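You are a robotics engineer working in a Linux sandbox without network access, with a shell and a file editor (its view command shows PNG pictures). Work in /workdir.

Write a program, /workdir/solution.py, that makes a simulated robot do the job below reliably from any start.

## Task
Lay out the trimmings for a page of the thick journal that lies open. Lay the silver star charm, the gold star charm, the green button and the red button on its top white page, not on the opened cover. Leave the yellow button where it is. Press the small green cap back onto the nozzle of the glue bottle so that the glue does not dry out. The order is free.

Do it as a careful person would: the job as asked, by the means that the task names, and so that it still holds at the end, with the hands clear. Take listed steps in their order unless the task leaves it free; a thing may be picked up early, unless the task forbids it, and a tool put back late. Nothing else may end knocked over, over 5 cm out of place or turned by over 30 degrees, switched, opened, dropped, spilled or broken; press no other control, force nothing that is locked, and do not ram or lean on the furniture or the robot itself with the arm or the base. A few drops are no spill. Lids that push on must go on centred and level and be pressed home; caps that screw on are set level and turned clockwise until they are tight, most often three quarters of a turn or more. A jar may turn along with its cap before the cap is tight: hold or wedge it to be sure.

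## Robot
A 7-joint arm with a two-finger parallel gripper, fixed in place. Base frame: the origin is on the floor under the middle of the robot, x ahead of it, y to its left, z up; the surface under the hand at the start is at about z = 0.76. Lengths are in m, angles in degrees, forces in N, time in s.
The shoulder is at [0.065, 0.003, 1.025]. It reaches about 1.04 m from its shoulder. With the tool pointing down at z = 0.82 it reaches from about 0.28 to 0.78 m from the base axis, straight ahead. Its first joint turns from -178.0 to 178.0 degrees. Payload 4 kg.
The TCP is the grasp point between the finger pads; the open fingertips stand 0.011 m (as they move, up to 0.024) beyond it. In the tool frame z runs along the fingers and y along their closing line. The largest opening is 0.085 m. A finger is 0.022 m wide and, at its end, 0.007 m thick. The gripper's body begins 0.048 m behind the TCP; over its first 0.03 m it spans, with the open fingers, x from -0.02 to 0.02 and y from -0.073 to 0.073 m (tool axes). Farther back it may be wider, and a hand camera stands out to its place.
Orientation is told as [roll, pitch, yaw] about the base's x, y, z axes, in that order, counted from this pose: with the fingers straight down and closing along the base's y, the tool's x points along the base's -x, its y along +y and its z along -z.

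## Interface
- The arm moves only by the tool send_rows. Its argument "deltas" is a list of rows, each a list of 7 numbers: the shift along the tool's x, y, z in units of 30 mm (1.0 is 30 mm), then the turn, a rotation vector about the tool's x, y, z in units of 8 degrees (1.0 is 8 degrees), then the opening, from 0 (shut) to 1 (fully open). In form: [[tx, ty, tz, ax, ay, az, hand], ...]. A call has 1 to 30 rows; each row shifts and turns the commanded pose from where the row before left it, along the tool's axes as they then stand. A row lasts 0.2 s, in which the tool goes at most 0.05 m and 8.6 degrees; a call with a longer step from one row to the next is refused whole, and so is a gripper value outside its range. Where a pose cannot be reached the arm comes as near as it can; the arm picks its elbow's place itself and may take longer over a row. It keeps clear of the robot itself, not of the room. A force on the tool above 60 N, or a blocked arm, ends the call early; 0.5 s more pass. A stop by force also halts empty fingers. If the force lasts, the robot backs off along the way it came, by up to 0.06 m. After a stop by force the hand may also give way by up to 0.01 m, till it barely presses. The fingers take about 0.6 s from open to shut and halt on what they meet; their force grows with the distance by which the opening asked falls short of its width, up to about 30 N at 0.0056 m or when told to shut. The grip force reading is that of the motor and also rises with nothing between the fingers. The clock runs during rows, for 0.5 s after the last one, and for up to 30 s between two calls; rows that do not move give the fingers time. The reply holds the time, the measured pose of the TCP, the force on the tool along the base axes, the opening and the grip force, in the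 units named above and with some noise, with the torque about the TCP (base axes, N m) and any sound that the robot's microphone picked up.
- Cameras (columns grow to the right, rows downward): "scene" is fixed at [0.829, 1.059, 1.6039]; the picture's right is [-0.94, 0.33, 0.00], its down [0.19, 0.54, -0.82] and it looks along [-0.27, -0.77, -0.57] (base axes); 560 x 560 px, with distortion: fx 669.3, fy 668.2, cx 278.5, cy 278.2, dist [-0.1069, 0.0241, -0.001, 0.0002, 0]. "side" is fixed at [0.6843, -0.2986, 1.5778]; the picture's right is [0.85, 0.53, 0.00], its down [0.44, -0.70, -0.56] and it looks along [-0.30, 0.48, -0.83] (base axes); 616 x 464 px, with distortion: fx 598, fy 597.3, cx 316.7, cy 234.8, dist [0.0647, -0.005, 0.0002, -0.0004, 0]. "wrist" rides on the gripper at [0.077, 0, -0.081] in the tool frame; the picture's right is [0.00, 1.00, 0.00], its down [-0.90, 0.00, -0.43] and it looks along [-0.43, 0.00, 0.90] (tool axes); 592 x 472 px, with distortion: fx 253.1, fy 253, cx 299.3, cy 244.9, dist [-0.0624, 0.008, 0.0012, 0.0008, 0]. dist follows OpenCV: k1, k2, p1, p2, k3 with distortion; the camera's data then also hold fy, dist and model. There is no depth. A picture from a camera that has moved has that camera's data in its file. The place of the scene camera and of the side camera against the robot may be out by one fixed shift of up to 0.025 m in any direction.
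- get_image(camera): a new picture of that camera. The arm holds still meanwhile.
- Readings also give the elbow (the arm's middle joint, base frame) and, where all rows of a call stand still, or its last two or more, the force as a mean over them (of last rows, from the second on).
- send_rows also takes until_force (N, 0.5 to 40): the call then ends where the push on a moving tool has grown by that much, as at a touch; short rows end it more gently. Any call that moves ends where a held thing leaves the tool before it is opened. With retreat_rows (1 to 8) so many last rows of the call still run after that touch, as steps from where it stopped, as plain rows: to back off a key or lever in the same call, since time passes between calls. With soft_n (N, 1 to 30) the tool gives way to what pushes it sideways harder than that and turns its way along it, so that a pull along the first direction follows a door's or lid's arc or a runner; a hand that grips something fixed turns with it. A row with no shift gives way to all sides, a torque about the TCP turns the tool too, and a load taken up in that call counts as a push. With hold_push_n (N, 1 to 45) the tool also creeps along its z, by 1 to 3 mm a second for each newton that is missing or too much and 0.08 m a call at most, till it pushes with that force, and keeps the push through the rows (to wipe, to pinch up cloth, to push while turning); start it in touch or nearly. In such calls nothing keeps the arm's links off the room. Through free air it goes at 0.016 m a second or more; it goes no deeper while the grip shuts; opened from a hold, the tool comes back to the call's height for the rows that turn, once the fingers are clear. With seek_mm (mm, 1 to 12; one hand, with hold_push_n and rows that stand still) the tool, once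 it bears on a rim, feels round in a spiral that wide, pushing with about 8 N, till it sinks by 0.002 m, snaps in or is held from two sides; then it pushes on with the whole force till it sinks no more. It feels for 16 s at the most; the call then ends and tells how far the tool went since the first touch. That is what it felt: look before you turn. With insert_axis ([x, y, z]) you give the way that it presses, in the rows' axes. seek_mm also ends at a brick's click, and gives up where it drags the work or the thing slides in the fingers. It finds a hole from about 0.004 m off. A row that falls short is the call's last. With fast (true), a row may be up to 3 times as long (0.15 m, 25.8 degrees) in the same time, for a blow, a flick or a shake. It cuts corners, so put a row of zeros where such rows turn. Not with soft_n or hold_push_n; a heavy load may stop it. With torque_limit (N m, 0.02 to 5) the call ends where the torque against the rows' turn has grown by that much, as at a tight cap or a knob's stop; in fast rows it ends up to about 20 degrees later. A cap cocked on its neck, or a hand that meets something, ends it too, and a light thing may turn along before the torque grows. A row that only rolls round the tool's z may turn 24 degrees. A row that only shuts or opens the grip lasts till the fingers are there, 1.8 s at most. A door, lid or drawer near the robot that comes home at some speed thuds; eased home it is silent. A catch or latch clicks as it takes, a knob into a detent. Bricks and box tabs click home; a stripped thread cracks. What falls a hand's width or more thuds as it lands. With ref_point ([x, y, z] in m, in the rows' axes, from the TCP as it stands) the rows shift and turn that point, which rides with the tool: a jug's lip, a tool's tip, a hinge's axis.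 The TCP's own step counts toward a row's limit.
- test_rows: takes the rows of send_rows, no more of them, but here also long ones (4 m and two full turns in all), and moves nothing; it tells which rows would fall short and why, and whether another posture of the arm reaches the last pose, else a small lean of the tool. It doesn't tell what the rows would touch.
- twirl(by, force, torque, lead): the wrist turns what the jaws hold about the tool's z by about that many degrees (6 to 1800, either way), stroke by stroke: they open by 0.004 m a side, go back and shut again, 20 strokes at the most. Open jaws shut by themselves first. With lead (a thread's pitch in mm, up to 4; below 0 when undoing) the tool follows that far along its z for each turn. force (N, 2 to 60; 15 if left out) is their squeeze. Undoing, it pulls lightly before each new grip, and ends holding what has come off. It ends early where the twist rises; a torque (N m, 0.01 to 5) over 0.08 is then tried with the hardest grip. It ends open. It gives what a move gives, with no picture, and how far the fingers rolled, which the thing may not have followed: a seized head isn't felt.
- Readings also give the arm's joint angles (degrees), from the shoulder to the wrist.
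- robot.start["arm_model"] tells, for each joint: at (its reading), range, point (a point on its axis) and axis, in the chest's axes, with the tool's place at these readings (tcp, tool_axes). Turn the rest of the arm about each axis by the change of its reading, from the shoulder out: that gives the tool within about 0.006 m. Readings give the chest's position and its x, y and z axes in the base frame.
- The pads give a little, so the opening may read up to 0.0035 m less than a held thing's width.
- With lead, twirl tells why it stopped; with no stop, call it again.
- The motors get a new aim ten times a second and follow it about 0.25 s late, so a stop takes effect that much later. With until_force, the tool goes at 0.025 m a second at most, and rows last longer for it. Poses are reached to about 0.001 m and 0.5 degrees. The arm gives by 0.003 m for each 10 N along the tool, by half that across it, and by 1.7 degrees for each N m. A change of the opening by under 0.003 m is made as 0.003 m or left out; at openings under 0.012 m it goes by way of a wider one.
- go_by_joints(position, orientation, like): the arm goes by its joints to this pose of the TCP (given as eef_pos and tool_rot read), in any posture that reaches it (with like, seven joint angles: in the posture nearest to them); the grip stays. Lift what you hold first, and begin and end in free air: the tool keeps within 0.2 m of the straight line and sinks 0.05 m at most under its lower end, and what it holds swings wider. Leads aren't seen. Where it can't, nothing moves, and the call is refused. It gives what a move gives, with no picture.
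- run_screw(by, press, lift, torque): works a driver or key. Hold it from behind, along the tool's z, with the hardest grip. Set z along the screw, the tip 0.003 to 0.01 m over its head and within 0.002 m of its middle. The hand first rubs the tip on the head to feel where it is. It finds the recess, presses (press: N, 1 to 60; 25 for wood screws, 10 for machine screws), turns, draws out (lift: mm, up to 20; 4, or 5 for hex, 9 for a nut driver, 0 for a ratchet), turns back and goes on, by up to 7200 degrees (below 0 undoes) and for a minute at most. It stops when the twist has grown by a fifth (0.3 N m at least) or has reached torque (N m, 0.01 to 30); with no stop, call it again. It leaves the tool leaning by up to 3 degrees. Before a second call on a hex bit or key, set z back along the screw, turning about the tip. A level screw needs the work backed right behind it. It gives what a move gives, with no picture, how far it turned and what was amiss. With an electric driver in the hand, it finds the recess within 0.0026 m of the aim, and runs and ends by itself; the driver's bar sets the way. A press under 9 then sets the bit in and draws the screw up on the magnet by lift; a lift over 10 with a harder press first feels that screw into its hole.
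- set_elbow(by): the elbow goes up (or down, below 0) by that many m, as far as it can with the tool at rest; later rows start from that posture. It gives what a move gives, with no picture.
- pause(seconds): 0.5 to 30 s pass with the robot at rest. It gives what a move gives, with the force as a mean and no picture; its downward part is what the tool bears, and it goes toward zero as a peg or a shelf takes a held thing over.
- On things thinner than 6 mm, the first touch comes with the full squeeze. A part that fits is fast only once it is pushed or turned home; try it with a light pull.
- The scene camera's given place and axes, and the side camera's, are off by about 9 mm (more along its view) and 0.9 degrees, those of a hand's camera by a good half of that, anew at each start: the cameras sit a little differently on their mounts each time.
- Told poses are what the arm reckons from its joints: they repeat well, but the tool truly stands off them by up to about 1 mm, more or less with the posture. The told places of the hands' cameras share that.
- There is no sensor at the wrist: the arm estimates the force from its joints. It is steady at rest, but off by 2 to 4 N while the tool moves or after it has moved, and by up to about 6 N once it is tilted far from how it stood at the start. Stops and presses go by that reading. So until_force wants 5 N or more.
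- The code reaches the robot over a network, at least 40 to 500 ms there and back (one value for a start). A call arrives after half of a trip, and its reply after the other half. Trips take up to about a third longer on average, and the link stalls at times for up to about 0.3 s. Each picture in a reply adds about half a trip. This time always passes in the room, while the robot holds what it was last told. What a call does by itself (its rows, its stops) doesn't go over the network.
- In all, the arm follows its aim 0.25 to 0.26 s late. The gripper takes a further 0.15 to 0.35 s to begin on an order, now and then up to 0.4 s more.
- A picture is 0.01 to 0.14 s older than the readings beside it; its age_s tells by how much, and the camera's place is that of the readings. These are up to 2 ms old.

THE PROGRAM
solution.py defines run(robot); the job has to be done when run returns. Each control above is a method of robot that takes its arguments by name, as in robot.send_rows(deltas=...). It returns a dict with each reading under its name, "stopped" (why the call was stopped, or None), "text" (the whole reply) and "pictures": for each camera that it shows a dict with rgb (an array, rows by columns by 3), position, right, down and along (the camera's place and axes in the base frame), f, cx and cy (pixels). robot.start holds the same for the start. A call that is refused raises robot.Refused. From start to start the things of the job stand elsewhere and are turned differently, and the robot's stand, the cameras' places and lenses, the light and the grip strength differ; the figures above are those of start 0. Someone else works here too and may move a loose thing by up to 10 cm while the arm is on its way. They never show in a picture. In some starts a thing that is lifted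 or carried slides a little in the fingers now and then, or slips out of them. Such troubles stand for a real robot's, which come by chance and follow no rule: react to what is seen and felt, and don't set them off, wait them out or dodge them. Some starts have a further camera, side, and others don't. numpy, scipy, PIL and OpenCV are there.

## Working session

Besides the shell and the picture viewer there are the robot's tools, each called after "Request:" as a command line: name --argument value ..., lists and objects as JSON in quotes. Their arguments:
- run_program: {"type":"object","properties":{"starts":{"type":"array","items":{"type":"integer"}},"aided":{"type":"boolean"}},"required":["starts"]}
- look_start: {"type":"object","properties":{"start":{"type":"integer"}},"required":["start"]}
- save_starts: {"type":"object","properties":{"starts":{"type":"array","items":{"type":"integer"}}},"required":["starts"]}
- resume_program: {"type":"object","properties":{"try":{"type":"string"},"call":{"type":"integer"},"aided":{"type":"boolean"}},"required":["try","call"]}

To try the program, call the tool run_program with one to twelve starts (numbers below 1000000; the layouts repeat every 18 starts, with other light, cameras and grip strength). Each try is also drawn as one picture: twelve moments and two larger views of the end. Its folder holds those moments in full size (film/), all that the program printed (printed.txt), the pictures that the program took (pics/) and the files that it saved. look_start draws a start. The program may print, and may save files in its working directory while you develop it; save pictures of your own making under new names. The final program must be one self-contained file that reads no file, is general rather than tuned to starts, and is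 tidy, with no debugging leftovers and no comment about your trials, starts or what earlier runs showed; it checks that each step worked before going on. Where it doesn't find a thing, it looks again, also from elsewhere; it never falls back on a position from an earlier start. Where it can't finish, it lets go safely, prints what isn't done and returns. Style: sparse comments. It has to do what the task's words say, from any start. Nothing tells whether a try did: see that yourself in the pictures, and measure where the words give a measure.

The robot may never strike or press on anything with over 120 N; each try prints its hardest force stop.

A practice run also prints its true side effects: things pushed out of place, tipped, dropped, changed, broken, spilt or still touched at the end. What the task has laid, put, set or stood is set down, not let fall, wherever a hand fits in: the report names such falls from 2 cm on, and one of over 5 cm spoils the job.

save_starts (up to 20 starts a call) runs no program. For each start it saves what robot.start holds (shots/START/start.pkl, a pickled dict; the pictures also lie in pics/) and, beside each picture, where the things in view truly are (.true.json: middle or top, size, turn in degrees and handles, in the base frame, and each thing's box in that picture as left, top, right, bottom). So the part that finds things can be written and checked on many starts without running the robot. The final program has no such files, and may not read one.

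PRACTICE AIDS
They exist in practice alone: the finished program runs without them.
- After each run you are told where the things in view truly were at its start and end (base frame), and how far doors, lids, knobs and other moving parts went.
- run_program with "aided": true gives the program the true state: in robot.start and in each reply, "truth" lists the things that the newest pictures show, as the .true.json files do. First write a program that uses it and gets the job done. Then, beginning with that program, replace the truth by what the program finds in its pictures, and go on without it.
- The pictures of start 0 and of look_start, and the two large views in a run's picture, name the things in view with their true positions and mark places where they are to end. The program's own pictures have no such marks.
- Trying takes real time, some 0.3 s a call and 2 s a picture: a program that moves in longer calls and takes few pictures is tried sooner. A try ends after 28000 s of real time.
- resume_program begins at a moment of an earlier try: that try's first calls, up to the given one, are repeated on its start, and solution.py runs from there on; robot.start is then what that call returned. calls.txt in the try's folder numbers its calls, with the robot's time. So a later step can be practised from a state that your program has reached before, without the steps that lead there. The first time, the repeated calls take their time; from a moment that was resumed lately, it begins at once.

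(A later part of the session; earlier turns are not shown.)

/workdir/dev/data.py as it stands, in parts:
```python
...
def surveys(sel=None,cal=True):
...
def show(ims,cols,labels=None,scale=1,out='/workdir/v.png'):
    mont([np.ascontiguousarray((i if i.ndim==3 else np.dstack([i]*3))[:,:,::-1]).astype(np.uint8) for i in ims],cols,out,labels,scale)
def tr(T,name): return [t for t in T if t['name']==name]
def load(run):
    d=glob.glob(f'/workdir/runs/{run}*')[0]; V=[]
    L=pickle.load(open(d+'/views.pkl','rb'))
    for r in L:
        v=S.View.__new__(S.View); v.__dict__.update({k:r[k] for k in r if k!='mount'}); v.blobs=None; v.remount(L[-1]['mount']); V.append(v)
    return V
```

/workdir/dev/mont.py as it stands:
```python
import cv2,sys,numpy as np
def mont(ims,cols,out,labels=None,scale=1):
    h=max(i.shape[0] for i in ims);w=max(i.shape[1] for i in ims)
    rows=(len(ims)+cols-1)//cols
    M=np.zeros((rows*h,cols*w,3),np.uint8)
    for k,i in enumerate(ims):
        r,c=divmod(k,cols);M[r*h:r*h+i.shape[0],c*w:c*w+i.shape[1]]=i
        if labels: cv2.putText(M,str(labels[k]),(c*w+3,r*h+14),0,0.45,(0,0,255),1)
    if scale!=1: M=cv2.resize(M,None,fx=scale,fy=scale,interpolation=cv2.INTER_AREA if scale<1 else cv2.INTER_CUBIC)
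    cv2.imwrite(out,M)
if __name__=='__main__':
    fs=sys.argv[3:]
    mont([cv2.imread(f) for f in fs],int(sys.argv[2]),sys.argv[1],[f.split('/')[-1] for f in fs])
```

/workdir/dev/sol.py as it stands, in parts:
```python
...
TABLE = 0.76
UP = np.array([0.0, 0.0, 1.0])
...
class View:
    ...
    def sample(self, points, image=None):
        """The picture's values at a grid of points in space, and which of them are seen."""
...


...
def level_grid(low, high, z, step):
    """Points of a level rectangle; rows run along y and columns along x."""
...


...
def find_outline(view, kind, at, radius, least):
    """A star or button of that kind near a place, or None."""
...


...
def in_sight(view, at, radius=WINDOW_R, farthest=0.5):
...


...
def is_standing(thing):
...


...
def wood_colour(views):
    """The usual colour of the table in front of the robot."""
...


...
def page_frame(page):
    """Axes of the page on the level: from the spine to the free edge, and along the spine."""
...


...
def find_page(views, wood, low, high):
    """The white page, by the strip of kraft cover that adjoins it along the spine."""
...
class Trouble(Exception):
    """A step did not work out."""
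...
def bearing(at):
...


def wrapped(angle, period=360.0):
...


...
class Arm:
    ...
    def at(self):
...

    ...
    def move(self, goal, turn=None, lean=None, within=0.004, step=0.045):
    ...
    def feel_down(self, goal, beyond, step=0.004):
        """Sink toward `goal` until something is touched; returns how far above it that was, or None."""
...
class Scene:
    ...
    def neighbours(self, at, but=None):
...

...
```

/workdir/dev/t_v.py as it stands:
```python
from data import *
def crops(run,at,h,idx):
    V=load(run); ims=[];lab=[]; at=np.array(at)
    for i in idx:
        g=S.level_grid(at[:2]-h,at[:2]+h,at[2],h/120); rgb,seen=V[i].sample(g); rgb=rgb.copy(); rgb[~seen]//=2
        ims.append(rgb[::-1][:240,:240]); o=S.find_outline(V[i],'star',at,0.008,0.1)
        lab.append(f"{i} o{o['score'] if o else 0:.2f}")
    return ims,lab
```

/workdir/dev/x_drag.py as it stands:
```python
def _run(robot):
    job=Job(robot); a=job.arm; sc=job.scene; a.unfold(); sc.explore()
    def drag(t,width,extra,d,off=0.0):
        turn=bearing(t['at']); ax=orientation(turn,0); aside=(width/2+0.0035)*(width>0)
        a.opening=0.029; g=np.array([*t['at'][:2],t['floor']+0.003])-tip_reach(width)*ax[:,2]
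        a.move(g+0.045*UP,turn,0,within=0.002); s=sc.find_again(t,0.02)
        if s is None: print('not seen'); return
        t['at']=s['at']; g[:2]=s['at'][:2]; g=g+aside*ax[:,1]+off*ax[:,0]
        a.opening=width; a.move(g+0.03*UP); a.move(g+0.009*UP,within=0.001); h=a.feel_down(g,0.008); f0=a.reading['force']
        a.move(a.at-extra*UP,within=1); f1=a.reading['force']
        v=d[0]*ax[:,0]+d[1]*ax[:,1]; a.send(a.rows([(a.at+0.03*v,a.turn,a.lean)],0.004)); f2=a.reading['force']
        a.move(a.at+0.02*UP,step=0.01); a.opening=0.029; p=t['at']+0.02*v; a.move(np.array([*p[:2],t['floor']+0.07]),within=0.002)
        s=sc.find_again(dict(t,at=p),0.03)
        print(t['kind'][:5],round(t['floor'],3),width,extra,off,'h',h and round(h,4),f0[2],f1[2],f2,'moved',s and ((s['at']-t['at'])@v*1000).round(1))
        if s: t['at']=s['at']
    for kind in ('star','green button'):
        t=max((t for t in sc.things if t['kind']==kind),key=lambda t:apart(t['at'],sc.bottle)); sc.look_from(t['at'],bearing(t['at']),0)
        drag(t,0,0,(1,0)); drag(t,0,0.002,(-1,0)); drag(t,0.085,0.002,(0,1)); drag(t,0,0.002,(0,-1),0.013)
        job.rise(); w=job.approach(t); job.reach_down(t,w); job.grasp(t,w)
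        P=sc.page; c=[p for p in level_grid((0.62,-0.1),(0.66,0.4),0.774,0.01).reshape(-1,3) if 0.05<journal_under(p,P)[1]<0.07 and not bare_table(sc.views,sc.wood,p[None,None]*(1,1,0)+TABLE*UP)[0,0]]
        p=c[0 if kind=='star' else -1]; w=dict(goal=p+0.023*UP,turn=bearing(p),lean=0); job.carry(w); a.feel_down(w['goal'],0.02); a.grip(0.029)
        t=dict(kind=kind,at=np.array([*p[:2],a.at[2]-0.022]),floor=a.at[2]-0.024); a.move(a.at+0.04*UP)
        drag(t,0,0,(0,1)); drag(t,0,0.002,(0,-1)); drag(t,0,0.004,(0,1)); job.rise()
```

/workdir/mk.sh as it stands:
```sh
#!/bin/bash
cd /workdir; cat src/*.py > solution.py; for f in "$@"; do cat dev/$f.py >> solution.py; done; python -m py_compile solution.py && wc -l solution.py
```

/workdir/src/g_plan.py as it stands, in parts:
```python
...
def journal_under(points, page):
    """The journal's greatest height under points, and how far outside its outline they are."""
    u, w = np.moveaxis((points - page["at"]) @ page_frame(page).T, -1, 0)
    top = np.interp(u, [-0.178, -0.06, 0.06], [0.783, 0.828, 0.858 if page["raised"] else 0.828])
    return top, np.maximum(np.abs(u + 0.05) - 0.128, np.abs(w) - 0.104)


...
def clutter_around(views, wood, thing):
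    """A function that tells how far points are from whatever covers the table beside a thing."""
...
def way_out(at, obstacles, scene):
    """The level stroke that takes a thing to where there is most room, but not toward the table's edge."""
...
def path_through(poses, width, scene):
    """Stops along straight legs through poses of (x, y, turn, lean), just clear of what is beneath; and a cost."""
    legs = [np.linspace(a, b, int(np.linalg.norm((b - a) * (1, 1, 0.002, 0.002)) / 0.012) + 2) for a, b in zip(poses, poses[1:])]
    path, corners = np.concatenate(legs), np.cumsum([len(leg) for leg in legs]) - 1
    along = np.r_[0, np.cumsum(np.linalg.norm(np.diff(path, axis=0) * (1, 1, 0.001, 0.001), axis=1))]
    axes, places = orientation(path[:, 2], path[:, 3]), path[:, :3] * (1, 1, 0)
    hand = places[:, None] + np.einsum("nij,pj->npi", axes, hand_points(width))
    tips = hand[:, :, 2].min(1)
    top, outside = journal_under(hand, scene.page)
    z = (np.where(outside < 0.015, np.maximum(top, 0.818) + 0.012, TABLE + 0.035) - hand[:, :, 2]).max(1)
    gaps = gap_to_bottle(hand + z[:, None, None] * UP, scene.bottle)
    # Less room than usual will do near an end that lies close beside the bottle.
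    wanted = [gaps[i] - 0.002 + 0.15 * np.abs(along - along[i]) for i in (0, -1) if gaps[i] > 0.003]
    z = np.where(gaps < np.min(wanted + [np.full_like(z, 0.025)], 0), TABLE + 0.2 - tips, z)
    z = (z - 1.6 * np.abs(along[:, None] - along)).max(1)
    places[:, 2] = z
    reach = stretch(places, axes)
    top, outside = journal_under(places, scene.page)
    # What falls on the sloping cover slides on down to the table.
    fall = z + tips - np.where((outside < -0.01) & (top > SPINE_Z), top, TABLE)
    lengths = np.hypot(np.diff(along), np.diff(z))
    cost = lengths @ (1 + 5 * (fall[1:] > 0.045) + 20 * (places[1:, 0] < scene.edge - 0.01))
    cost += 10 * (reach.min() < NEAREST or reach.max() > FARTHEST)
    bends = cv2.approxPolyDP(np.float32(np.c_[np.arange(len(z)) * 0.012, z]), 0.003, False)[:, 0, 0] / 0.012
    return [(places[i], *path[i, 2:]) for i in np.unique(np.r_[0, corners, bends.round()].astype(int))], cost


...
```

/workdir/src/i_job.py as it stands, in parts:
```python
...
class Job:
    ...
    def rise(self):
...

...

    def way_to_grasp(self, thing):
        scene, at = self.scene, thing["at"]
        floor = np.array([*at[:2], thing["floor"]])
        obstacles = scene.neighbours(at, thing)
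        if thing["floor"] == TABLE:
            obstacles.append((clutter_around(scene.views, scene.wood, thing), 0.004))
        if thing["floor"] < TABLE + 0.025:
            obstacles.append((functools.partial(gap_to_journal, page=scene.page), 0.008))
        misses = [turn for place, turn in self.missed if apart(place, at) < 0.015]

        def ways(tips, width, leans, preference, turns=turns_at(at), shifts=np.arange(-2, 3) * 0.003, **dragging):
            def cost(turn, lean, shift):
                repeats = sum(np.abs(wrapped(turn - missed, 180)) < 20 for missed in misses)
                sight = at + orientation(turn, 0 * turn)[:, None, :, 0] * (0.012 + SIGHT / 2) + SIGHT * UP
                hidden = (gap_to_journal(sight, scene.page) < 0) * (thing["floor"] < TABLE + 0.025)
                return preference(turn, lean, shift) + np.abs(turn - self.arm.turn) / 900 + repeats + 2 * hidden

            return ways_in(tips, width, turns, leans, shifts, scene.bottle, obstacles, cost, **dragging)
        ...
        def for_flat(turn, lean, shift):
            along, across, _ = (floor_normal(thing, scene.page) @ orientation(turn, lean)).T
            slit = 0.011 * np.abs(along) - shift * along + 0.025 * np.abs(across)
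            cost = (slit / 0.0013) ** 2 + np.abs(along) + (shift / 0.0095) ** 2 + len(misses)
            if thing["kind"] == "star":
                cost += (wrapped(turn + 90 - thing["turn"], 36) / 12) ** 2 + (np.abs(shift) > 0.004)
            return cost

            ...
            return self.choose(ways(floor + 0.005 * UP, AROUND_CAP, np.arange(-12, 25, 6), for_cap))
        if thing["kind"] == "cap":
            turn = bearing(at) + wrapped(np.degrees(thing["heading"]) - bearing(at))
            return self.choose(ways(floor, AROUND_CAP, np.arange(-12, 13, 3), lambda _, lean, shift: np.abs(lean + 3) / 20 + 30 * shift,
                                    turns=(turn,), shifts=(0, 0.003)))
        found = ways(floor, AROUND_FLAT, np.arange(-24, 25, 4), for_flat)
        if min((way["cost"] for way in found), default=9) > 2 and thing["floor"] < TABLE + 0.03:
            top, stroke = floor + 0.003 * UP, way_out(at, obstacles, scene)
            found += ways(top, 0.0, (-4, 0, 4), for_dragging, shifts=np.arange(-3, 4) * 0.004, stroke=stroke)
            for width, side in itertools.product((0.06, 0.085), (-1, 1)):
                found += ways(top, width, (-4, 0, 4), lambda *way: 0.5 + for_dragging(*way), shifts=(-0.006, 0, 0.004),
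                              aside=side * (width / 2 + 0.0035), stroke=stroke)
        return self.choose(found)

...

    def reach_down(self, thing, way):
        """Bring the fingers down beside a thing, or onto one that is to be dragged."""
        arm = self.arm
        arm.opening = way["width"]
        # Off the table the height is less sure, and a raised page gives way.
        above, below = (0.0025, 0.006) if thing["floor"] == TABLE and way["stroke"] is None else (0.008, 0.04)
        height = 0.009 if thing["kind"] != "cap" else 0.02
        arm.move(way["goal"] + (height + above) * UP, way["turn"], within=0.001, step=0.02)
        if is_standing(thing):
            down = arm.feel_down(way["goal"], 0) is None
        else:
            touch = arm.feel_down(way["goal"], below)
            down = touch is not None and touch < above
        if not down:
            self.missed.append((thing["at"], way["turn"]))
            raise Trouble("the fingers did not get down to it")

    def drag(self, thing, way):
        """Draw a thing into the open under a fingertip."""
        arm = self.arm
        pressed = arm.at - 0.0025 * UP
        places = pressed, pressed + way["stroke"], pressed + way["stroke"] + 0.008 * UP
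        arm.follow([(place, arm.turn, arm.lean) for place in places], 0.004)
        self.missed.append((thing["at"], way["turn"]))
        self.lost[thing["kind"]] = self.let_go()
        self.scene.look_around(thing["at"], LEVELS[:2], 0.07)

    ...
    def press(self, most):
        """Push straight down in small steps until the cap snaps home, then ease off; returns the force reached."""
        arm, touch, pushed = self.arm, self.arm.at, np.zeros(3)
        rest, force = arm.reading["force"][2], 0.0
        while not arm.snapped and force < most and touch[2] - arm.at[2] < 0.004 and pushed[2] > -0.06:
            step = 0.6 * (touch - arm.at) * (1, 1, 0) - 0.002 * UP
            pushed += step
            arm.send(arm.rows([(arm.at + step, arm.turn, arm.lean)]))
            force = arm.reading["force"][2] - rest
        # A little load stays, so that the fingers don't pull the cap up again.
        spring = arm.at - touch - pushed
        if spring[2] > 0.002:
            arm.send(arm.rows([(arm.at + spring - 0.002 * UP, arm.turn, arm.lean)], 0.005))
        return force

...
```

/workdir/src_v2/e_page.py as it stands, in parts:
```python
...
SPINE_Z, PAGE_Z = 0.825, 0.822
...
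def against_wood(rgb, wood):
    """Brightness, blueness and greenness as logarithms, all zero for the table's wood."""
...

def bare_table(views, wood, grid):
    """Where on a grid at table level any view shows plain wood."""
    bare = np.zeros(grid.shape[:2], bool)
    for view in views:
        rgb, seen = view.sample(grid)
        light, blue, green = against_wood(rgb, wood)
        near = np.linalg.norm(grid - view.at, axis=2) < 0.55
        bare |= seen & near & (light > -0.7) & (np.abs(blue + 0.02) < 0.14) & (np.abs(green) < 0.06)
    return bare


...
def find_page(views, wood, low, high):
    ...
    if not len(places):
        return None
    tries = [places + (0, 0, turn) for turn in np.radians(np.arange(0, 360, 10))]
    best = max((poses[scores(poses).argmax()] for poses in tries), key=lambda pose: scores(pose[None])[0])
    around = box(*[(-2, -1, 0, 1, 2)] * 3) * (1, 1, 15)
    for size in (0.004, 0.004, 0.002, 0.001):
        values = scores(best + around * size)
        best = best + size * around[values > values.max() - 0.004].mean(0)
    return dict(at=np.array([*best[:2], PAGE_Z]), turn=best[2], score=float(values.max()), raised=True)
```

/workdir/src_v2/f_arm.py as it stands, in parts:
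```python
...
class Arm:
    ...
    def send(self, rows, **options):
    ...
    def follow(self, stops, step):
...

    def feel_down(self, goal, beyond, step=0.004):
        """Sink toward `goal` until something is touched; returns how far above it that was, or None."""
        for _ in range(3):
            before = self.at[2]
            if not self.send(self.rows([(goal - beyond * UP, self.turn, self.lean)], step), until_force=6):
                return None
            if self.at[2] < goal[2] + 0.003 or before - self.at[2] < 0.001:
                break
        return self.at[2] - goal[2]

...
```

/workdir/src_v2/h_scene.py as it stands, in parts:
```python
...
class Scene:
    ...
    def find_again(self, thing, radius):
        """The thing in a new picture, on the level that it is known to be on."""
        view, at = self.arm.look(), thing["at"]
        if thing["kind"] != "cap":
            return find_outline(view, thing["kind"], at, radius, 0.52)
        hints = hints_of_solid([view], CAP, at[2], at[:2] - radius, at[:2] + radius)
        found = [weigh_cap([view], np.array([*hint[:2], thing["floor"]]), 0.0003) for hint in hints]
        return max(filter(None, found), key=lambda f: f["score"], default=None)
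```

View /workdir/v.png

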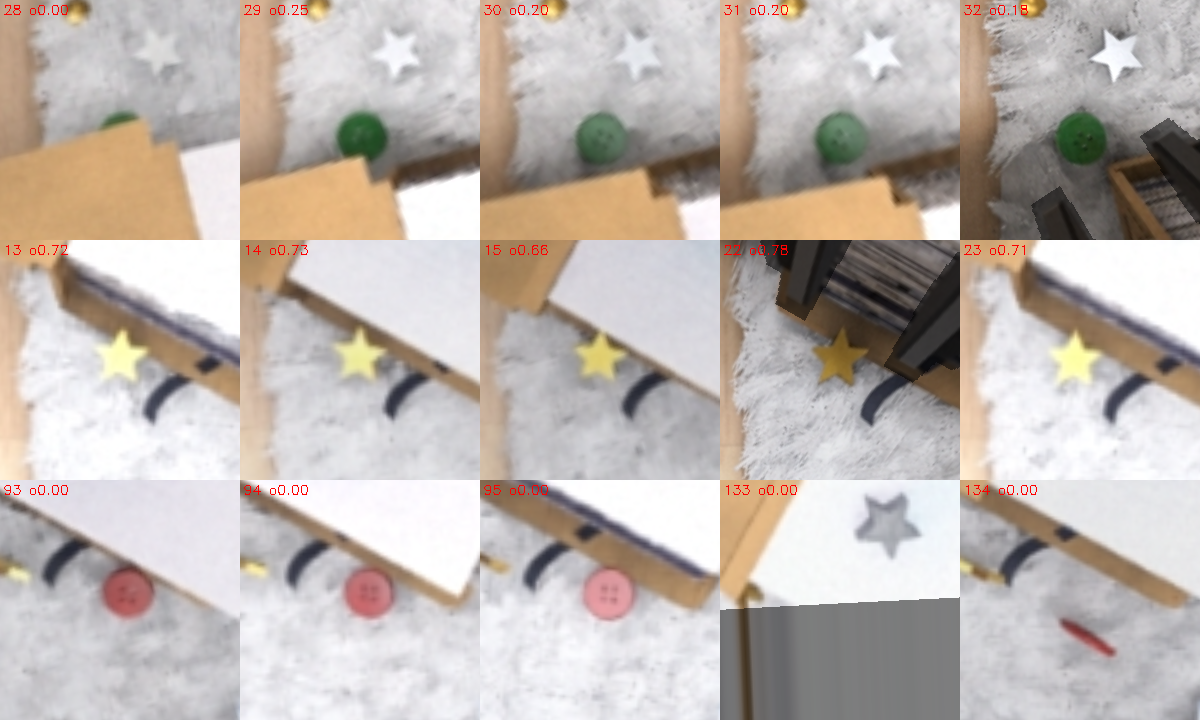

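```bash
cd /workdir/dev && python - <<'E'
from data import *
ims=[];lab=[];err=[]
for s,d,V,T in surveys():
    p=tr(T,"journal's first page")[0]; c=tr(T,'journal cover')[0]
    P=S.find_page(V,S.wood_colour(V),*S.AREA); ax=np.array(c['axis']); F=S.page_frame(P)
    if ax@F[1]<0: ax=-ax
    t=np.arctan2(-ax[0],ax[1]); piv=np.array(c['pivot']); top=np.array(p['top'])
    err.append([*(F@(top-P['at'])*1000),np.degrees(S.wrapped(t-P['turn'],2*np.pi)),*(F@(piv-P['at'])*1000),*((top-P['at'])[:2]*1000)])
    if s==18: print({k:v for k,v in p.items() if k!='box'},[{k:v for k,v in x.items() if k!='box'} for x in T if 'insert' in x['name']][:1])
print(np.round(err,0).astype(int).T)
V=load('017b'); P=dict(at=np.array([0.708,0.137,0.822]),turn=np.radians(-29)); F=S.page_frame(P)
u,w=np.meshgrid(np.arange(-0.2,0.12,0.0007),np.arange(0.14,-0.14,-0.0007))
def dist(v): return np.linalg.norm(v.at-P['at'])
L=sorted(range(90,len(V)),key=lambda i:dist(V[i]))
pick=[]
for i in L:
    if all(np.linalg.norm(V[i].at-V[k].at)>0.13 for k in pick) and V[i].at[2]>1.0 and S.in_sight(V[i],P['at'],0.08): pick.append(i)
for z in (0.822,0.787):
  for i in pick[:3]:
    g=P['at']*(1,1,0)+u[...,None]*F[0]+w[...,None]*F[1]+z*S.UP; rgb,seen=V[i].sample(g); rgb=rgb.copy()
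    for k in (-0.1,-0.09,0.09,0.1): rgb[int((0.14-k)/0.0007),::3]=(255,0,0)
    for k in (-0.18,-0.06,0.06,0.07): rgb[::3,int((k+0.2)/0.0007)]=(0,0,255)
    ims.append(rgb); lab.append(f'{i} z{z} cam {(F@(V[i].at-P["at"])).round(2)}')
show(ims,3,lab)
E
```

```text
{'name': "journal's first page", 'top': [0.729, 0.163, 0.822], 'size': [0.096, 0.15], 'yaw': 162.0} [{'name': 'first journal insert', 'centre': [0.736, 0.162, 0.817], 'handles': [[0.677, 0.18, 0.819]], 'moves': 'turns', 'axis': [0.3, 0.95, 0.0], 'pivot': [0.793, 0.146, 0.812], 'now': -0.0, 'shut_open': [0.0, 180.0]}]
[[  2   1   0   1  -1   0   1   1   1   0   2   1   1   1   0   2   0   0]
 [ -3  -5  -1  -7   0   0   2   1  -6  -1   2  -6  -1  -3   2  -6   1  -6]
 [  0   1   0   0   0   0   0   0   0   0   0   0   0   0   0   0   0   0]
 [-64 -62 -66 -64 -65 -64 -64 -63 -63 -65 -63 -64 -64 -65 -65 -63 -64 -65]
 [ -7  -7  -3  -9  -1  -2  -1  -1  -8  -3  -1  -9  -3  -6   0 -10  -1  -8]
 [ -1   2  -1   6   0   0   2   2   6  -1   2   6   1   1   1   6   1   6]
 [  4  -5   0   3   1   0   0  -1   0   1  -1   2  -2  -3   1   2   0   2]]
```

View /workdir/v.png

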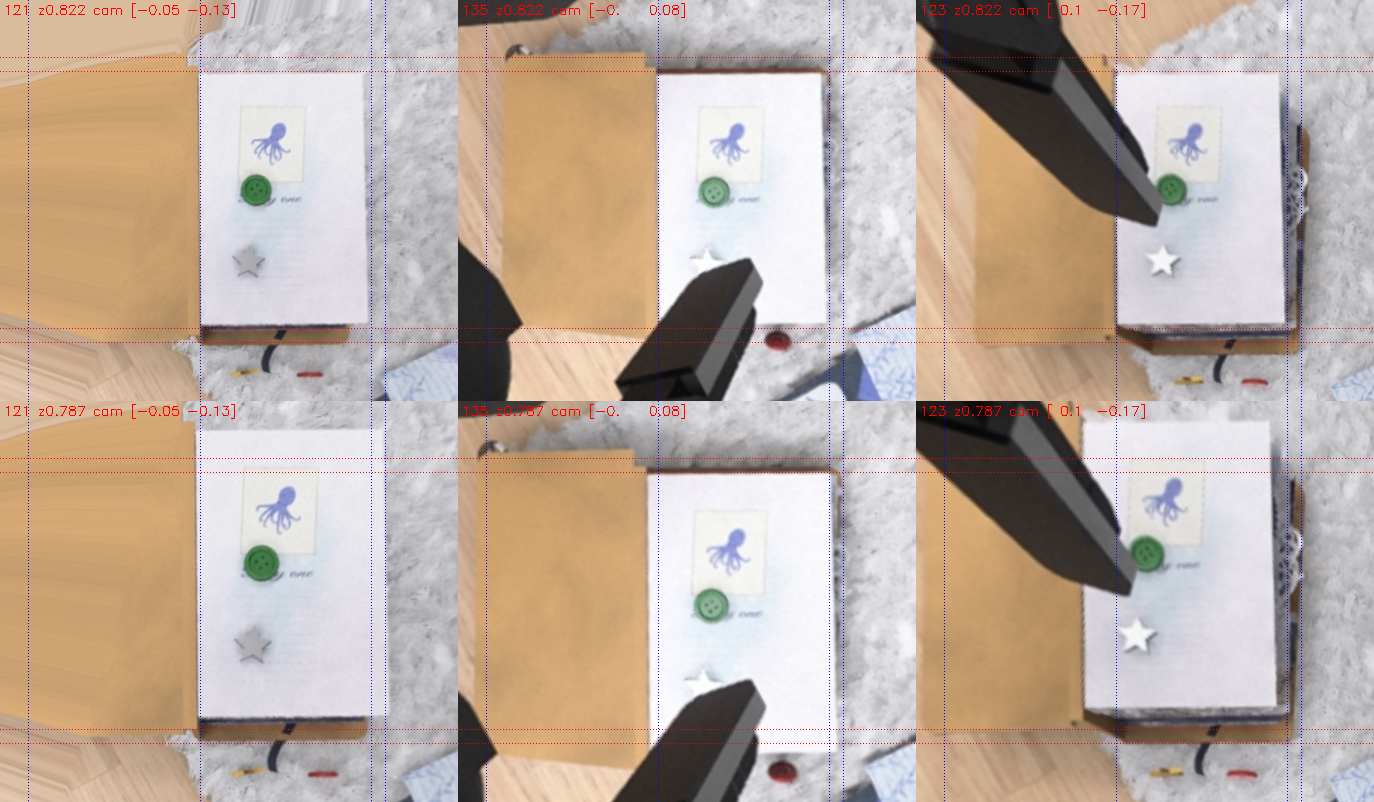

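```bash
cd /workdir && python - <<'E'
def sub(f,a,b):
    s=open(f).read(); assert s.count(a)==1,(f,a,s.count(a)); open(f,'w').write(s.replace(a,b))
G='src/g_plan.py'; J='src/i_job.py'; E='src/e_page.py'
sub(G,'''    top = np.interp(u, [-0.178, -0.06, 0.06], [0.783, 0.828, 0.858 if page["raised"] else 0.828])
    return top, np.maximum(np.abs(u + 0.05) - 0.128, np.abs(w) - 0.104)
''','''    top = np.interp(u, [-0.176, -0.06, 0.06], [0.781, 0.828, 0.858 if page["raised"] else 0.826])
    return top, np.maximum(np.abs(u + 0.057) - 0.119, np.abs(w) - np.where(u < -0.064, 0.099, 0.09))
''')
sub(G,'np.where(outside < 0.015, np.maximum(top, 0.818)','np.where(outside < 0.026, np.maximum(top, 0.818)')
sub(G,'np.where((outside < -0.01) & (top > SPINE_Z), top, TABLE)','np.where((outside < 0) & (top > SPINE_Z), top, TABLE)')
sub(J,'page=scene.page), 0.008))','page=scene.page), 0.004))')
sub(J,'cost = (slit / 0.0013) ** 2 +','cost = (slit / (0.0012 if thing["kind"] == "star" else 0.0017)) ** 2 +')
sub(E,'''    return dict(at=np.array([*best[:2], PAGE_Z]), turn=best[2], score=float(values.max()), raised=True)
''','''    page = dict(at=np.array([*best[:2], PAGE_Z]), turn=best[2], score=float(values.max()), raised=True)
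    return dict(page, at=page["at"] + along_spine(views, wood, page) * page_frame(page)[1])


def along_spine(views, wood, page):
    """How far the middle of the sloping cover lies along the spine from where the page is thought to be."""
    strip = level_grid((-0.085, -0.12), (-0.07, 0.12), 0, 0.001)
    points = page["at"] + strip[:, :, :2] @ page_frame(page) + (0.024 + 0.36 * strip[:, :, :1]) * UP
    shifts, ends = np.arange(-12, 13), []
    for view in views:
        rgb, seen = view.sample(points)
        kraft = kraft_and_white(rgb, wood)[0].mean(1)
        # Each end is taken from the views that look at it from within, where no wall shows below it.
        for side in (-1, 1):
            rows = 120 + side * 98 + shifts
            if seen[rows].all() and side * (view.at - page["at"]) @ page_frame(page)[1] < 0.11 and kraft[rows].max() > 0.7:
                ends.append((side, side * (kraft[rows].sum() / kraft[rows].max() - 12.5)))
    sides = [np.median([end for s, end in ends if s == side]) for side in {s for s, _ in ends}]
    return 0.001 * float(np.mean(sides)) if sides else 0.0
''')
sub(E,'''        light, blue, green = against_wood(rgb, wood)
        kraft = np.clip(2 - np.abs(blue + 0.34) / 0.09, 0, 1) * (np.abs(green - 0.06) < 0.09) * (light > -0.7)
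        white = np.clip((blue - 0.1) / 0.1, 0, 1) * (light > -0.35)
''','''        kraft, white = kraft_and_white(rgb, wood)
''')
sub(E,'''def bare_table(''','''def kraft_and_white(rgb, wood):
    light, blue, green = against_wood(rgb, wood)
    kraft = np.clip(2 - np.abs(blue + 0.34) / 0.09, 0, 1) * (np.abs(green - 0.06) < 0.09) * (light > -0.7)
    return kraft, np.clip((blue - 0.1) / 0.1, 0, 1) * (light > -0.35)


def bare_table(''')
E
cd dev; python - <<'E'
from data import *
err=[]
for s,d,V,T in surveys():
    p=tr(T,"journal's first page")[0]; c=tr(T,'journal cover')[0]; wood=S.wood_colour(V)
    P=S.find_page(V,wood,*S.AREA); F=S.page_frame(P)
    err.append([*(F@(np.array(p['top'])-P['at'])*1000),(F@(np.array(c['pivot'])-P['at'])*1000)[1],1000*S.along_spine(V,wood,P)])
print(np.round(err,0).astype(int).T)
E
```

```text
[[ 2  1  0  1 -1  0  1  1  1  0  2  1  1  1  0  2  0  0]
 [-3 -4 -2 -4 -3 -3 -1 -3 -4 -1 -1 -3 -2 -4 -3 -3 -3 -3]
 [-6 -6 -4 -6 -5 -5 -4 -5 -6 -3 -4 -5 -4 -7 -4 -7 -5 -5]
 [ 0  0  0  0  0  0  0  0  0  0  0  0  0  0  0  0  0  0]]
```

```bash
cd /workdir && python - <<'E'
def sub(f,a,b):
    s=open(f).read(); assert s.count(a)==1,(f,a,s.count(a)); open(f,'w').write(s.replace(a,b))
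G='src/g_plan.py'; J='src/i_job.py'; E='src/e_page.py'
sub(E,'''    """How far the middle of the sloping cover lies along the spine from where the page is thought to be."""
    strip = level_grid((-0.085, -0.12), (-0.07, 0.12), 0, 0.001)
''','''    """How far the page lies along the spine from where it is thought to be, by the ends of the sloping cover."""
    strip = level_grid((-0.085, -0.117), (-0.07, 0.123), 0, 0.001)
''')
sub(G,'np.abs(w) - np.where(u < -0.064, 0.099, 0.09))','np.where(u < -0.064, np.abs(w - 0.003) - 0.098, np.abs(w) - 0.09))')
s=open(J).read(); i=s.index('    def reach_down('); j=s.index('    def drag(')
s=s[:i]+'''    def reach_down(self, thing, way):
        """Bring the fingers down beside a thing, or onto one that is to be dragged."""
        arm, goal = self.arm, way["goal"]
        arm.opening = way["width"]
        # Off the table the height is less sure, and a raised page gives way.
        above, below = (0.0025, 0.006) if thing["floor"] == TABLE and way["stroke"] is None else (0.006, 0.04)
        close = journal_under(goal, self.scene.page)[1] < 0.04
        height = 0.035 if close else 0.023 if thing["kind"] == "cap" else 0.009 + above
        arm.move(goal + height * UP, way["turn"], within=0.001, step=0.02)
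        touch = arm.feel_down(goal, 0 if is_standing(thing) else below)
        for _ in range(2 * close):
            if touch is not None and touch >= above:
                goal = goal + 0.1 * way_out(thing["at"], self.obstacles(thing), self.scene)
                arm.move(goal + (touch + 0.004) * UP, within=0.001)
                touch = arm.feel_down(goal, below)
        if not (touch is None if is_standing(thing) else touch is not None and touch < above):
            self.missed.append((thing["at"], way["turn"]))
            raise Trouble("the fingers did not get down to it")

'''+s[j:]
i=s.index('    def way_to_grasp('); j=s.index('        misses = [turn')
s=s[:i]+'''    def obstacles(self, thing):
        scene = self.scene
        obstacles = scene.neighbours(thing["at"], thing)
        if thing["floor"] == TABLE:
            obstacles.append((clutter_around(scene.views, scene.wood, thing), 0.004))
        return obstacles + [(functools.partial(gap_to_journal, page=scene.page), 0.004)] * (thing["floor"] < TABLE + 0.025)

    def way_to_grasp(self, thing):
        scene, at, obstacles = self.scene, thing["at"], self.obstacles(thing)
        floor = np.array([*at[:2], thing["floor"]])
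'''+s[j:]
open(J,'w').write(s)
sub(J,'''        close = journal_under(goal, self.scene.page)[1] < 0.04
''','''        close = journal_under(goal, self.scene.page)[1] < 0.04 and thing["floor"] < TABLE + 0.025 and not is_standing(thing)
''')
s=open('dev/x_drag.py').read()
s=s.replace("        drag(t,0,0,(1,0)); drag(t,0,0.002,(-1,0)); drag(t,0.085,0.002,(0,1)); drag(t,0,0.002,(0,-1),0.013)\n","")
s=s.replace("        P=sc.page; c=[p","        P=sc.page; p=P['at']+np.array([0.0 if kind=='star' else 0.05,-0.135])@page_frame(P); p[2]=0.774\n        #").replace("p=c[0 if kind=='star' else -1]; ","")
s=s.replace("drag(t,0,0,(0,1)); drag(t,0,0.002,(0,-1)); drag(t,0,0.004,(0,1)); job.rise()","drag(t,0,0.0025,(0,-1)); drag(t,0,0.006,(0,1)); drag(t,0,0.004,(-1,0)); drag(t,0,0.004,(1,0),0.008); job.rise()").replace("turn=bearing(t['at']); ax","turn=np.degrees(sc.page['turn'])-90; ax").replace("turn=bearing(p),lean=0","turn=np.degrees(P['turn'])-90,lean=0").replace("np.degrees(sc.page['turn'])-90","wrapped(np.degrees(sc.page['turn'])-90)").replace("np.degrees(P['turn'])-90,","wrapped(np.degrees(P['turn'])-90),")
s=s.replace("drag(t,0,0.004,(-1,0)); drag(t,0,0.004,(1,0),0.008)","drag(t,0,0.004,(0,-1),0.008); drag(t,0,0.004,(1,0),0.008)")
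open('dev/x_drag.py','w').write(s)
E
./mk.sh hook x_drag; tail -8 dev/x_drag.py | cut -c1-200
```

```text
1412 solution.py
    for kind in ('star','green button'):
        t=max((t for t in sc.things if t['kind']==kind),key=lambda t:apart(t['at'],sc.bottle)); sc.look_from(t['at'],bearing(t['at']),0)
        job.rise(); w=job.approach(t); job.reach_down(t,w); job.grasp(t,w)
        P=sc.page; p=P['at']+np.array([0.0 if kind=='star' else 0.05,-0.135])@page_frame(P); p[2]=0.774
        # for p in level_grid((0.62,-0.1),(0.66,0.4),0.774,0.01).reshape(-1,3) if 0.05<journal_under(p,P)[1]<0.07 and not bare_table(sc.views,sc.wood,p[None,None]*(1,1,0)+TABLE*UP)[0,0]]
        w=dict(goal=p+0.023*UP,turn=wrapped(np.degrees(P['turn'])-90),lean=0); job.carry(w); a.feel_down(w['goal'],0.02); a.grip(0.029)
        t=dict(kind=kind,at=np.array([*p[:2],a.at[2]-0.022]),floor=a.at[2]-0.024); a.move(a.at+0.04*UP)
        drag(t,0,0.0025,(0,-1)); drag(t,0,0.006,(0,1)); drag(t,0,0.004,(0,-1),0.008); drag(t,0,0.004,(1,0),0.008); job.rise()
```

Request:
run_program --starts '[12]'

```text
start 12: the program ran to its end; ended at 240 s after 135 calls; force stops 0; side effects: none; picture: runs/018_start12/film.png
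truly, at the start (base frame, m): star charm middle [0.517, 0.052, 0.761], turned 134.0 degrees; journal's first page top [0.705, 0.139, 0.836], turned -29.0 degrees; button middle [0.562, -0.313, 0.762], turned -108.0 degrees; button middle [0.44, -0.049, 0.762], turned 11.0 degrees; star charm middle [0.512, -0.145, 0.761], turned 83.0 degrees; glue bottle middle [0.41, -0.113, 0.845], turned -179.0 degrees
truly, at the end (base frame, m): star charm middle [0.666, 0.009, 0.774], turned 5.0 degrees; journal's first page top [0.705, 0.139, 0.836], turned -29.0 degrees; button middle [0.562, -0.313, 0.762], turned -108.0 degrees; button middle [0.697, -0.03, 0.775], turned -117.0 degrees; star charm middle [0.512, -0.145, 0.761], turned 83.0 degrees; glue bottle middle [0.41, -0.113, 0.845], turned -179.0 degrees; seahorse chipboard shape middle [0.657, -0.064, 0.775], turned -88.0 degrees; first journal insert middle [0.7, 0.141, 0.83], turned to 12.5 degrees (shut 0.0, open 180.0); lighthouse chipboard shape middle [0.659, -0.093, 0.775], turned -88.0 degrees; jellyfish chipboard shape middle [0.751, -0.068, 0.775], turned -88.0 degrees; sailing boat chipboard shape middle [0.646, -0.131, 0.775], turned -88.0 degrees; chipboard backing board middle [0.765, -0.112, 0.773], turned -88.0 degrees; second journal insert middle [0.704, 0.141, 0.806], turned to -0.0 degrees (shut 0.0, open 175.0); striped paper square middle [0.821, -0.084, 0.777], its own corners [[0.795, -0.072, 0.777], [0.809, -0.111, 0.777], [0.847, -0.097, 0.777], [0.834, -0.058, 0.777]], 100% lying open; kelp chipboard shape middle [0.649, -0.174, 0.775], turned -88.0 degrees; octopus paper square middle [0.823, -0.084, 0.776], its own corners [[0.809, -0.059, 0.776], [0.798, -0.098, 0.776], [0.837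, -0.109, 0.776], [0.848, -0.07, 0.776]], 100% lying open
truly, parts that move: journal cover turns from 0 (shut) to 190 (open) degrees: 190 at the start, 190 to 190 on the way, 190 at the end; first journal insert turns from 0 (shut) to 180 (open) degrees: 12.5 at the start, 12.5 to 12.5 on the way, 12.5 at the end; second journal insert turns from 0 (shut) to 175 (open) degrees: -0 at the start, -0 to -0 on the way, -0 at the end; third journal insert turns from 0 (shut) to 160 (open) degrees: -0 at the start, -0 to -0 on the way, -0 at the end
star 0.773 0 0.0025 0.0 h 0.0 1.6 6.0 [-1.9, 1.6, 6.0] moved 27.1
star 0.773 0 0.006 0.0 h 0.0 1.0 9.4 [2.9, -2.0, 8.1] moved 27.6
star 0.773 0 0.004 0.008 h -0.0001 2.2 5.6 [-3.7, 1.1, 5.5] moved None
not seen
green 0.776 0 0.0025 0.0 h -0.0026 2.1 5.6 [-2.6, 1.5, 5.3] moved 26.7
green 0.776 0 0.006 0.0 h -0.0023 1.4 8.9 [2.9, -0.6, 9.0] moved 27.3
green 0.776 0 0.004 0.008 h -0.0026 2.0 7.6 [-3.1, 2.3, 7.7] moved 28.1
green 0.776 0 0.004 0.008 h -0.0024 0.6 7.0 [0.4, 3.0, 7.3] moved 16.2
```

```bash
cd /workdir && python - <<'E'
def sub(f,a,b):
    s=open(f).read(); assert s.count(a)==1,(f,a,s.count(a)); open(f,'w').write(s.replace(a,b))
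J='src/i_job.py'
sub(J,'''        pressed = arm.at - 0.0025 * UP
        places = pressed, pressed + way["stroke"], pressed + way["stroke"] + 0.008 * UP
        arm.follow([(place, arm.turn, arm.lean) for place in places], 0.004)
''','''        arm.shift(-0.0035 * UP)
        arm.shift(way["stroke"])
        arm.shift(0.01 * UP)
''')
sub(J,'ways(top, 0.0, (-4, 0, 4), for_dragging','ways(top, 0.0, (0,), for_dragging')
sub(J,'''            arm.send(arm.rows([(arm.at + step, arm.turn, arm.lean)]))
''','''            arm.shift(step)
''')
sub(J,'''            arm.send(arm.rows([(arm.at + spring - 0.002 * UP, arm.turn, arm.lean)], 0.005))
''','''            arm.shift(spring - 0.002 * UP)
''')
sub('src/f_arm.py','''    def feel_down(''','''    def shift(self, by):
        """Shift the arm's aim slowly, keeping whatever push it has."""
        self.send(self.rows([(self.at + by, self.turn, self.lean)], 0.004))

    def feel_down(''')
E
cd dev; python - <<'E'
from t_v import *
L=open('/workdir/runs/018_start12/log.txt').read().split('\n')
idx=[int(L[i-1].split()[-1]) for i,l in enumerate(L) if 'again star' in l]
print(idx,[l for l in L if 'again star' in l])
a,b=crops('018',[0.666,0.009,0.775],0.04,idx[-5:])
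show(a,5,b)
E
```

```text
[13, 14, 15, 16, 17, 18, 19, 20] ['  again star ([-0.9, -0.7, 0.0], 0.89)', '  again star ([1.0, 0.6, 0.0], 0.59)', '  again star ([6.7, -2.5, 0.0], 0.61)', '  again star ([-0.0, 0.2, 0.0], 0.72)', '  again star ([-6.8, 3.4, 0.0], 0.82)', '  again star ([-0.4, -0.0, 0.0], 0.62)', '  again star None', '  again star None']
```

View /workdir/v.png

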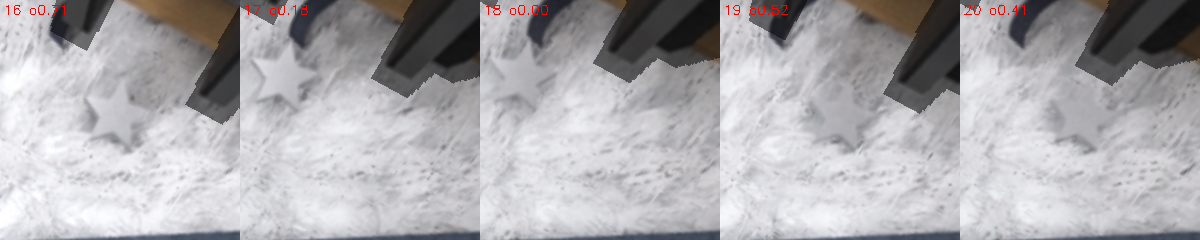

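```bash
cd /workdir && python - <<'E'
def sub(f,a,b):
    s=open(f).read(); assert s.count(a)==1,(f,a,s.count(a)); open(f,'w').write(s.replace(a,b))
sub('src/h_scene.py','''            return find_outline(view, thing["kind"], at, radius, 0.52)
''','''            # Silver hardly stands out from the grey mat.
            return find_outline(view, thing["kind"], at, radius, 0.36 if TABLE + 0.008 < at[2] < 0.79 else 0.52)
''')
E
cat > sl.sh <<'E'
#!/bin/bash
# sl.sh RUN nth lines
grep -n "SLIP\|way\|again\|! [^a]\|stock\|until\|DONE drag" /workdir/runs/$1/log.txt | sed 's/ q \[[^]]*\]//; s/{.until_force.: 6}/UF/; s/stopped in row.*//; s/yel\[[^]]*\]0...//; s/cap\[[^]]*\]0...//; s/bottle \[.*//; s/...\[[^]]*, 0.82[0-9]*\]0...//g; s/F \[.*//; s/rank 0//' | cut -c1-150 | awk -v k=$2 '/SLIP/{n++} n>=k' | head -$3
E
chmod +x sl.sh; ./mk.sh hook x_slip
```

```text
1411 solution.py
```

Request:
run_program --starts '[1,12]'

```text
start 1: the program ran to its end; ended at 194 s after 104 calls; force stops 0; side effects: button was dropped, not set down; button was let fall 6 cm into its place; picture: runs/019_start1/film.png
truly, at the start (base frame, m): star charm middle [0.464, 0.412, 0.761], turned -24.0 degrees; journal's first page top [0.769, 0.149, 0.84], turned 14.0 degrees; button middle [0.457, -0.024, 0.762], turned -141.0 degrees; button middle [0.629, 0.273, 0.762], turned 90.0 degrees; star charm middle [0.408, 0.149, 0.761], turned 11.0 degrees; glue bottle middle [0.535, 0.268, 0.845], turned -75.0 degrees
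truly, at the end (base frame, m): star charm middle [0.706, 0.245, 0.774], turned -35.0 degrees; journal's first page top [0.774, 0.151, 0.822], turned 14.0 degrees; button middle [0.457, -0.024, 0.762], turned -141.0 degrees; button middle [0.689, 0.238, 0.777], turned 153.0 degrees; star charm middle [0.735, 0.19, 0.824], turned 17.0 degrees; glue bottle middle [0.535, 0.268, 0.845], turned -75.0 degrees; journal cover middle [0.654, 0.123, 0.81], turned to 190.0 degrees (shut 0.0, open 190.0); first journal insert middle [0.768, 0.149, 0.817], turned to 0.0 degrees (shut 0.0, open 180.0); second journal insert middle [0.768, 0.151, 0.806], turned to -0.0 degrees (shut 0.0, open 175.0); third journal insert middle [0.771, 0.152, 0.794], turned to -0.0 degrees (shut 0.0, open 160.0); glue cap middle [0.52, 0.198, 0.771], turned -90.0 degrees; journal middle [0.771, 0.145, 0.78], turned -1.0 degrees; button middle [0.585, 0.048, 0.762], turned -90.0 degrees; eraser middle [0.67, 0.45, 0.766], turned -70.0 degrees; seahorse chipboard shape middle [0.71, -0.051, 0.775], turned -90.0 degrees; lighthouse chipboard shape middle [0.712, -0.08, 0.775], turned -90.0 degrees
truly, parts that move: journal cover turns from 0 (shut) to 190 (open) degrees: 190 at the start, 190 to 190 on the way, 190 at the end; first journal insert turns from 0 (shut) to 180 (open) degrees: 15.7 at the start, -0 to 15.7 on the way, 0 at the end; second journal insert turns from 0 (shut) to 175 (open) degrees: -0 at the start, -0 to -0 on the way, -0 at the end; third journal insert turns from 0 (shut) to 160 (open) degrees: -0 at the start, -0 to -0 on the way, -0 at the end
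star: slip 0.044
star: slip 0.019
green button: slip 0.017
ile "solution.py", line 1036, in obstacles
    return obstacles + [(functools.partial(gap_to_journal, page=scene.page), 0.004)] * (thing["floor"] < TABLE + 0.025)
                       ~~~~~~~~~~~~~~~~~~~~~~~~~~~~~~~~~~~~~~~~~~~~~~~~~~~~~~~~~~~~~~^~~~~~~~~~~~~~~~~~~~~~~~~~~~~~~~~~
TypeError: can't multiply sequence by non-int of type 'numpy.bool'

start 12: the program ran to its end; ended at 143 s after 61 calls; force stops 0; side effects: none; picture: runs/019_start12/film.png
truly, at the start (base frame, m): star charm middle [0.517, 0.052, 0.761], turned 134.0 degrees; journal's first page top [0.705, 0.139, 0.836], turned -29.0 degrees; button middle [0.562, -0.313, 0.762], turned -108.0 degrees; button middle [0.44, -0.049, 0.762], turned 11.0 degrees; star charm middle [0.512, -0.145, 0.761], turned 83.0 degrees; glue bottle middle [0.41, -0.113, 0.845], turned -179.0 degrees
truly, at the end (base frame, m): star charm middle [0.684, 0.152, 0.824], turned 132.0 degrees; journal's first page top [0.708, 0.137, 0.822], turned -29.0 degrees; button middle [0.562, -0.313, 0.762], turned -108.0 degrees; button middle [0.44, -0.049, 0.762], turned 11.0 degrees; star charm middle [0.644, 0.099, 0.824], turned 94.0 degrees; glue bottle middle [0.41, -0.113, 0.845], turned -179.0 degrees; first journal insert middle [0.702, 0.14, 0.817], turned to -0.0 degrees (shut 0.0, open 180.0); second journal insert middle [0.704, 0.141, 0.806], turned to -0.0 degrees (shut 0.0, open 175.0); journal cover middle [0.601, 0.199, 0.81], turned to 190.0 degrees (shut 0.0, open 190.0); third journal insert middle [0.707, 0.14, 0.794], turned to -0.0 degrees (shut 0.0, open 160.0); journal middle [0.702, 0.135, 0.78], turned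 -44.0 degrees; seahorse chipboard shape middle [0.66, -0.051, 0.775], turned -90.0 degrees; jellyfish chipboard shape middle [0.755, -0.058, 0.775], turned -90.0 degrees; lighthouse chipboard shape middle [0.662, -0.08, 0.775], turned -90.0 degrees; sailing boat chipboard shape middle [0.648, -0.117, 0.775], turned -90.0 degrees; chipboard backing board middle [0.767, -0.102, 0.773], turned -90.0 degrees
truly, parts that move: journal cover turns from 0 (shut) to 190 (open) degrees: 190 at the start, 190 to 190 on the way, 190 at the end; first journal insert turns from 0 (shut) to 180 (open) degrees: 12.5 at the start, -0 to 12.5 on the way, -0 at the end; second journal insert turns from 0 (shut) to 175 (open) degrees: -0 at the start, -0 to -0 on the way, -0 at the end; third journal insert turns from 0 (shut) to 160 (open) degrees: -0 at the start, -0 to -0 on the way, -0 at the end
star: slip -0.025
ile "solution.py", line 1036, in obstacles
    return obstacles + [(functools.partial(gap_to_journal, page=scene.page), 0.004)] * (thing["floor"] < TABLE + 0.025)
                       ~~~~~~~~~~~~~~~~~~~~~~~~~~~~~~~~~~~~~~~~~~~~~~~~~~~~~~~~~~~~~~^~~~~~~~~~~~~~~~~~~~~~~~~~~~~~~~~~
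TypeError: can't multiply sequence by non-int of type 'numpy.bool'
```

```bash
cd /workdir && python - <<'E'
def sub(f,a,b):
    s=open(f).read(); assert s.count(a)==1,(f,a,s.count(a)); open(f,'w').write(s.replace(a,b))
J='src/i_job.py'
sub(J,'''        return obstacles + [(functools.partial(gap_to_journal, page=scene.page), 0.004)] * (thing["floor"] < TABLE + 0.025)
''','''        if thing["floor"] < TABLE + 0.025:
            obstacles.append((functools.partial(gap_to_journal, page=scene.page), 0.004))
        return obstacles
''')
E
./mk.sh hook x_slip
```

```text
1413 solution.py
```

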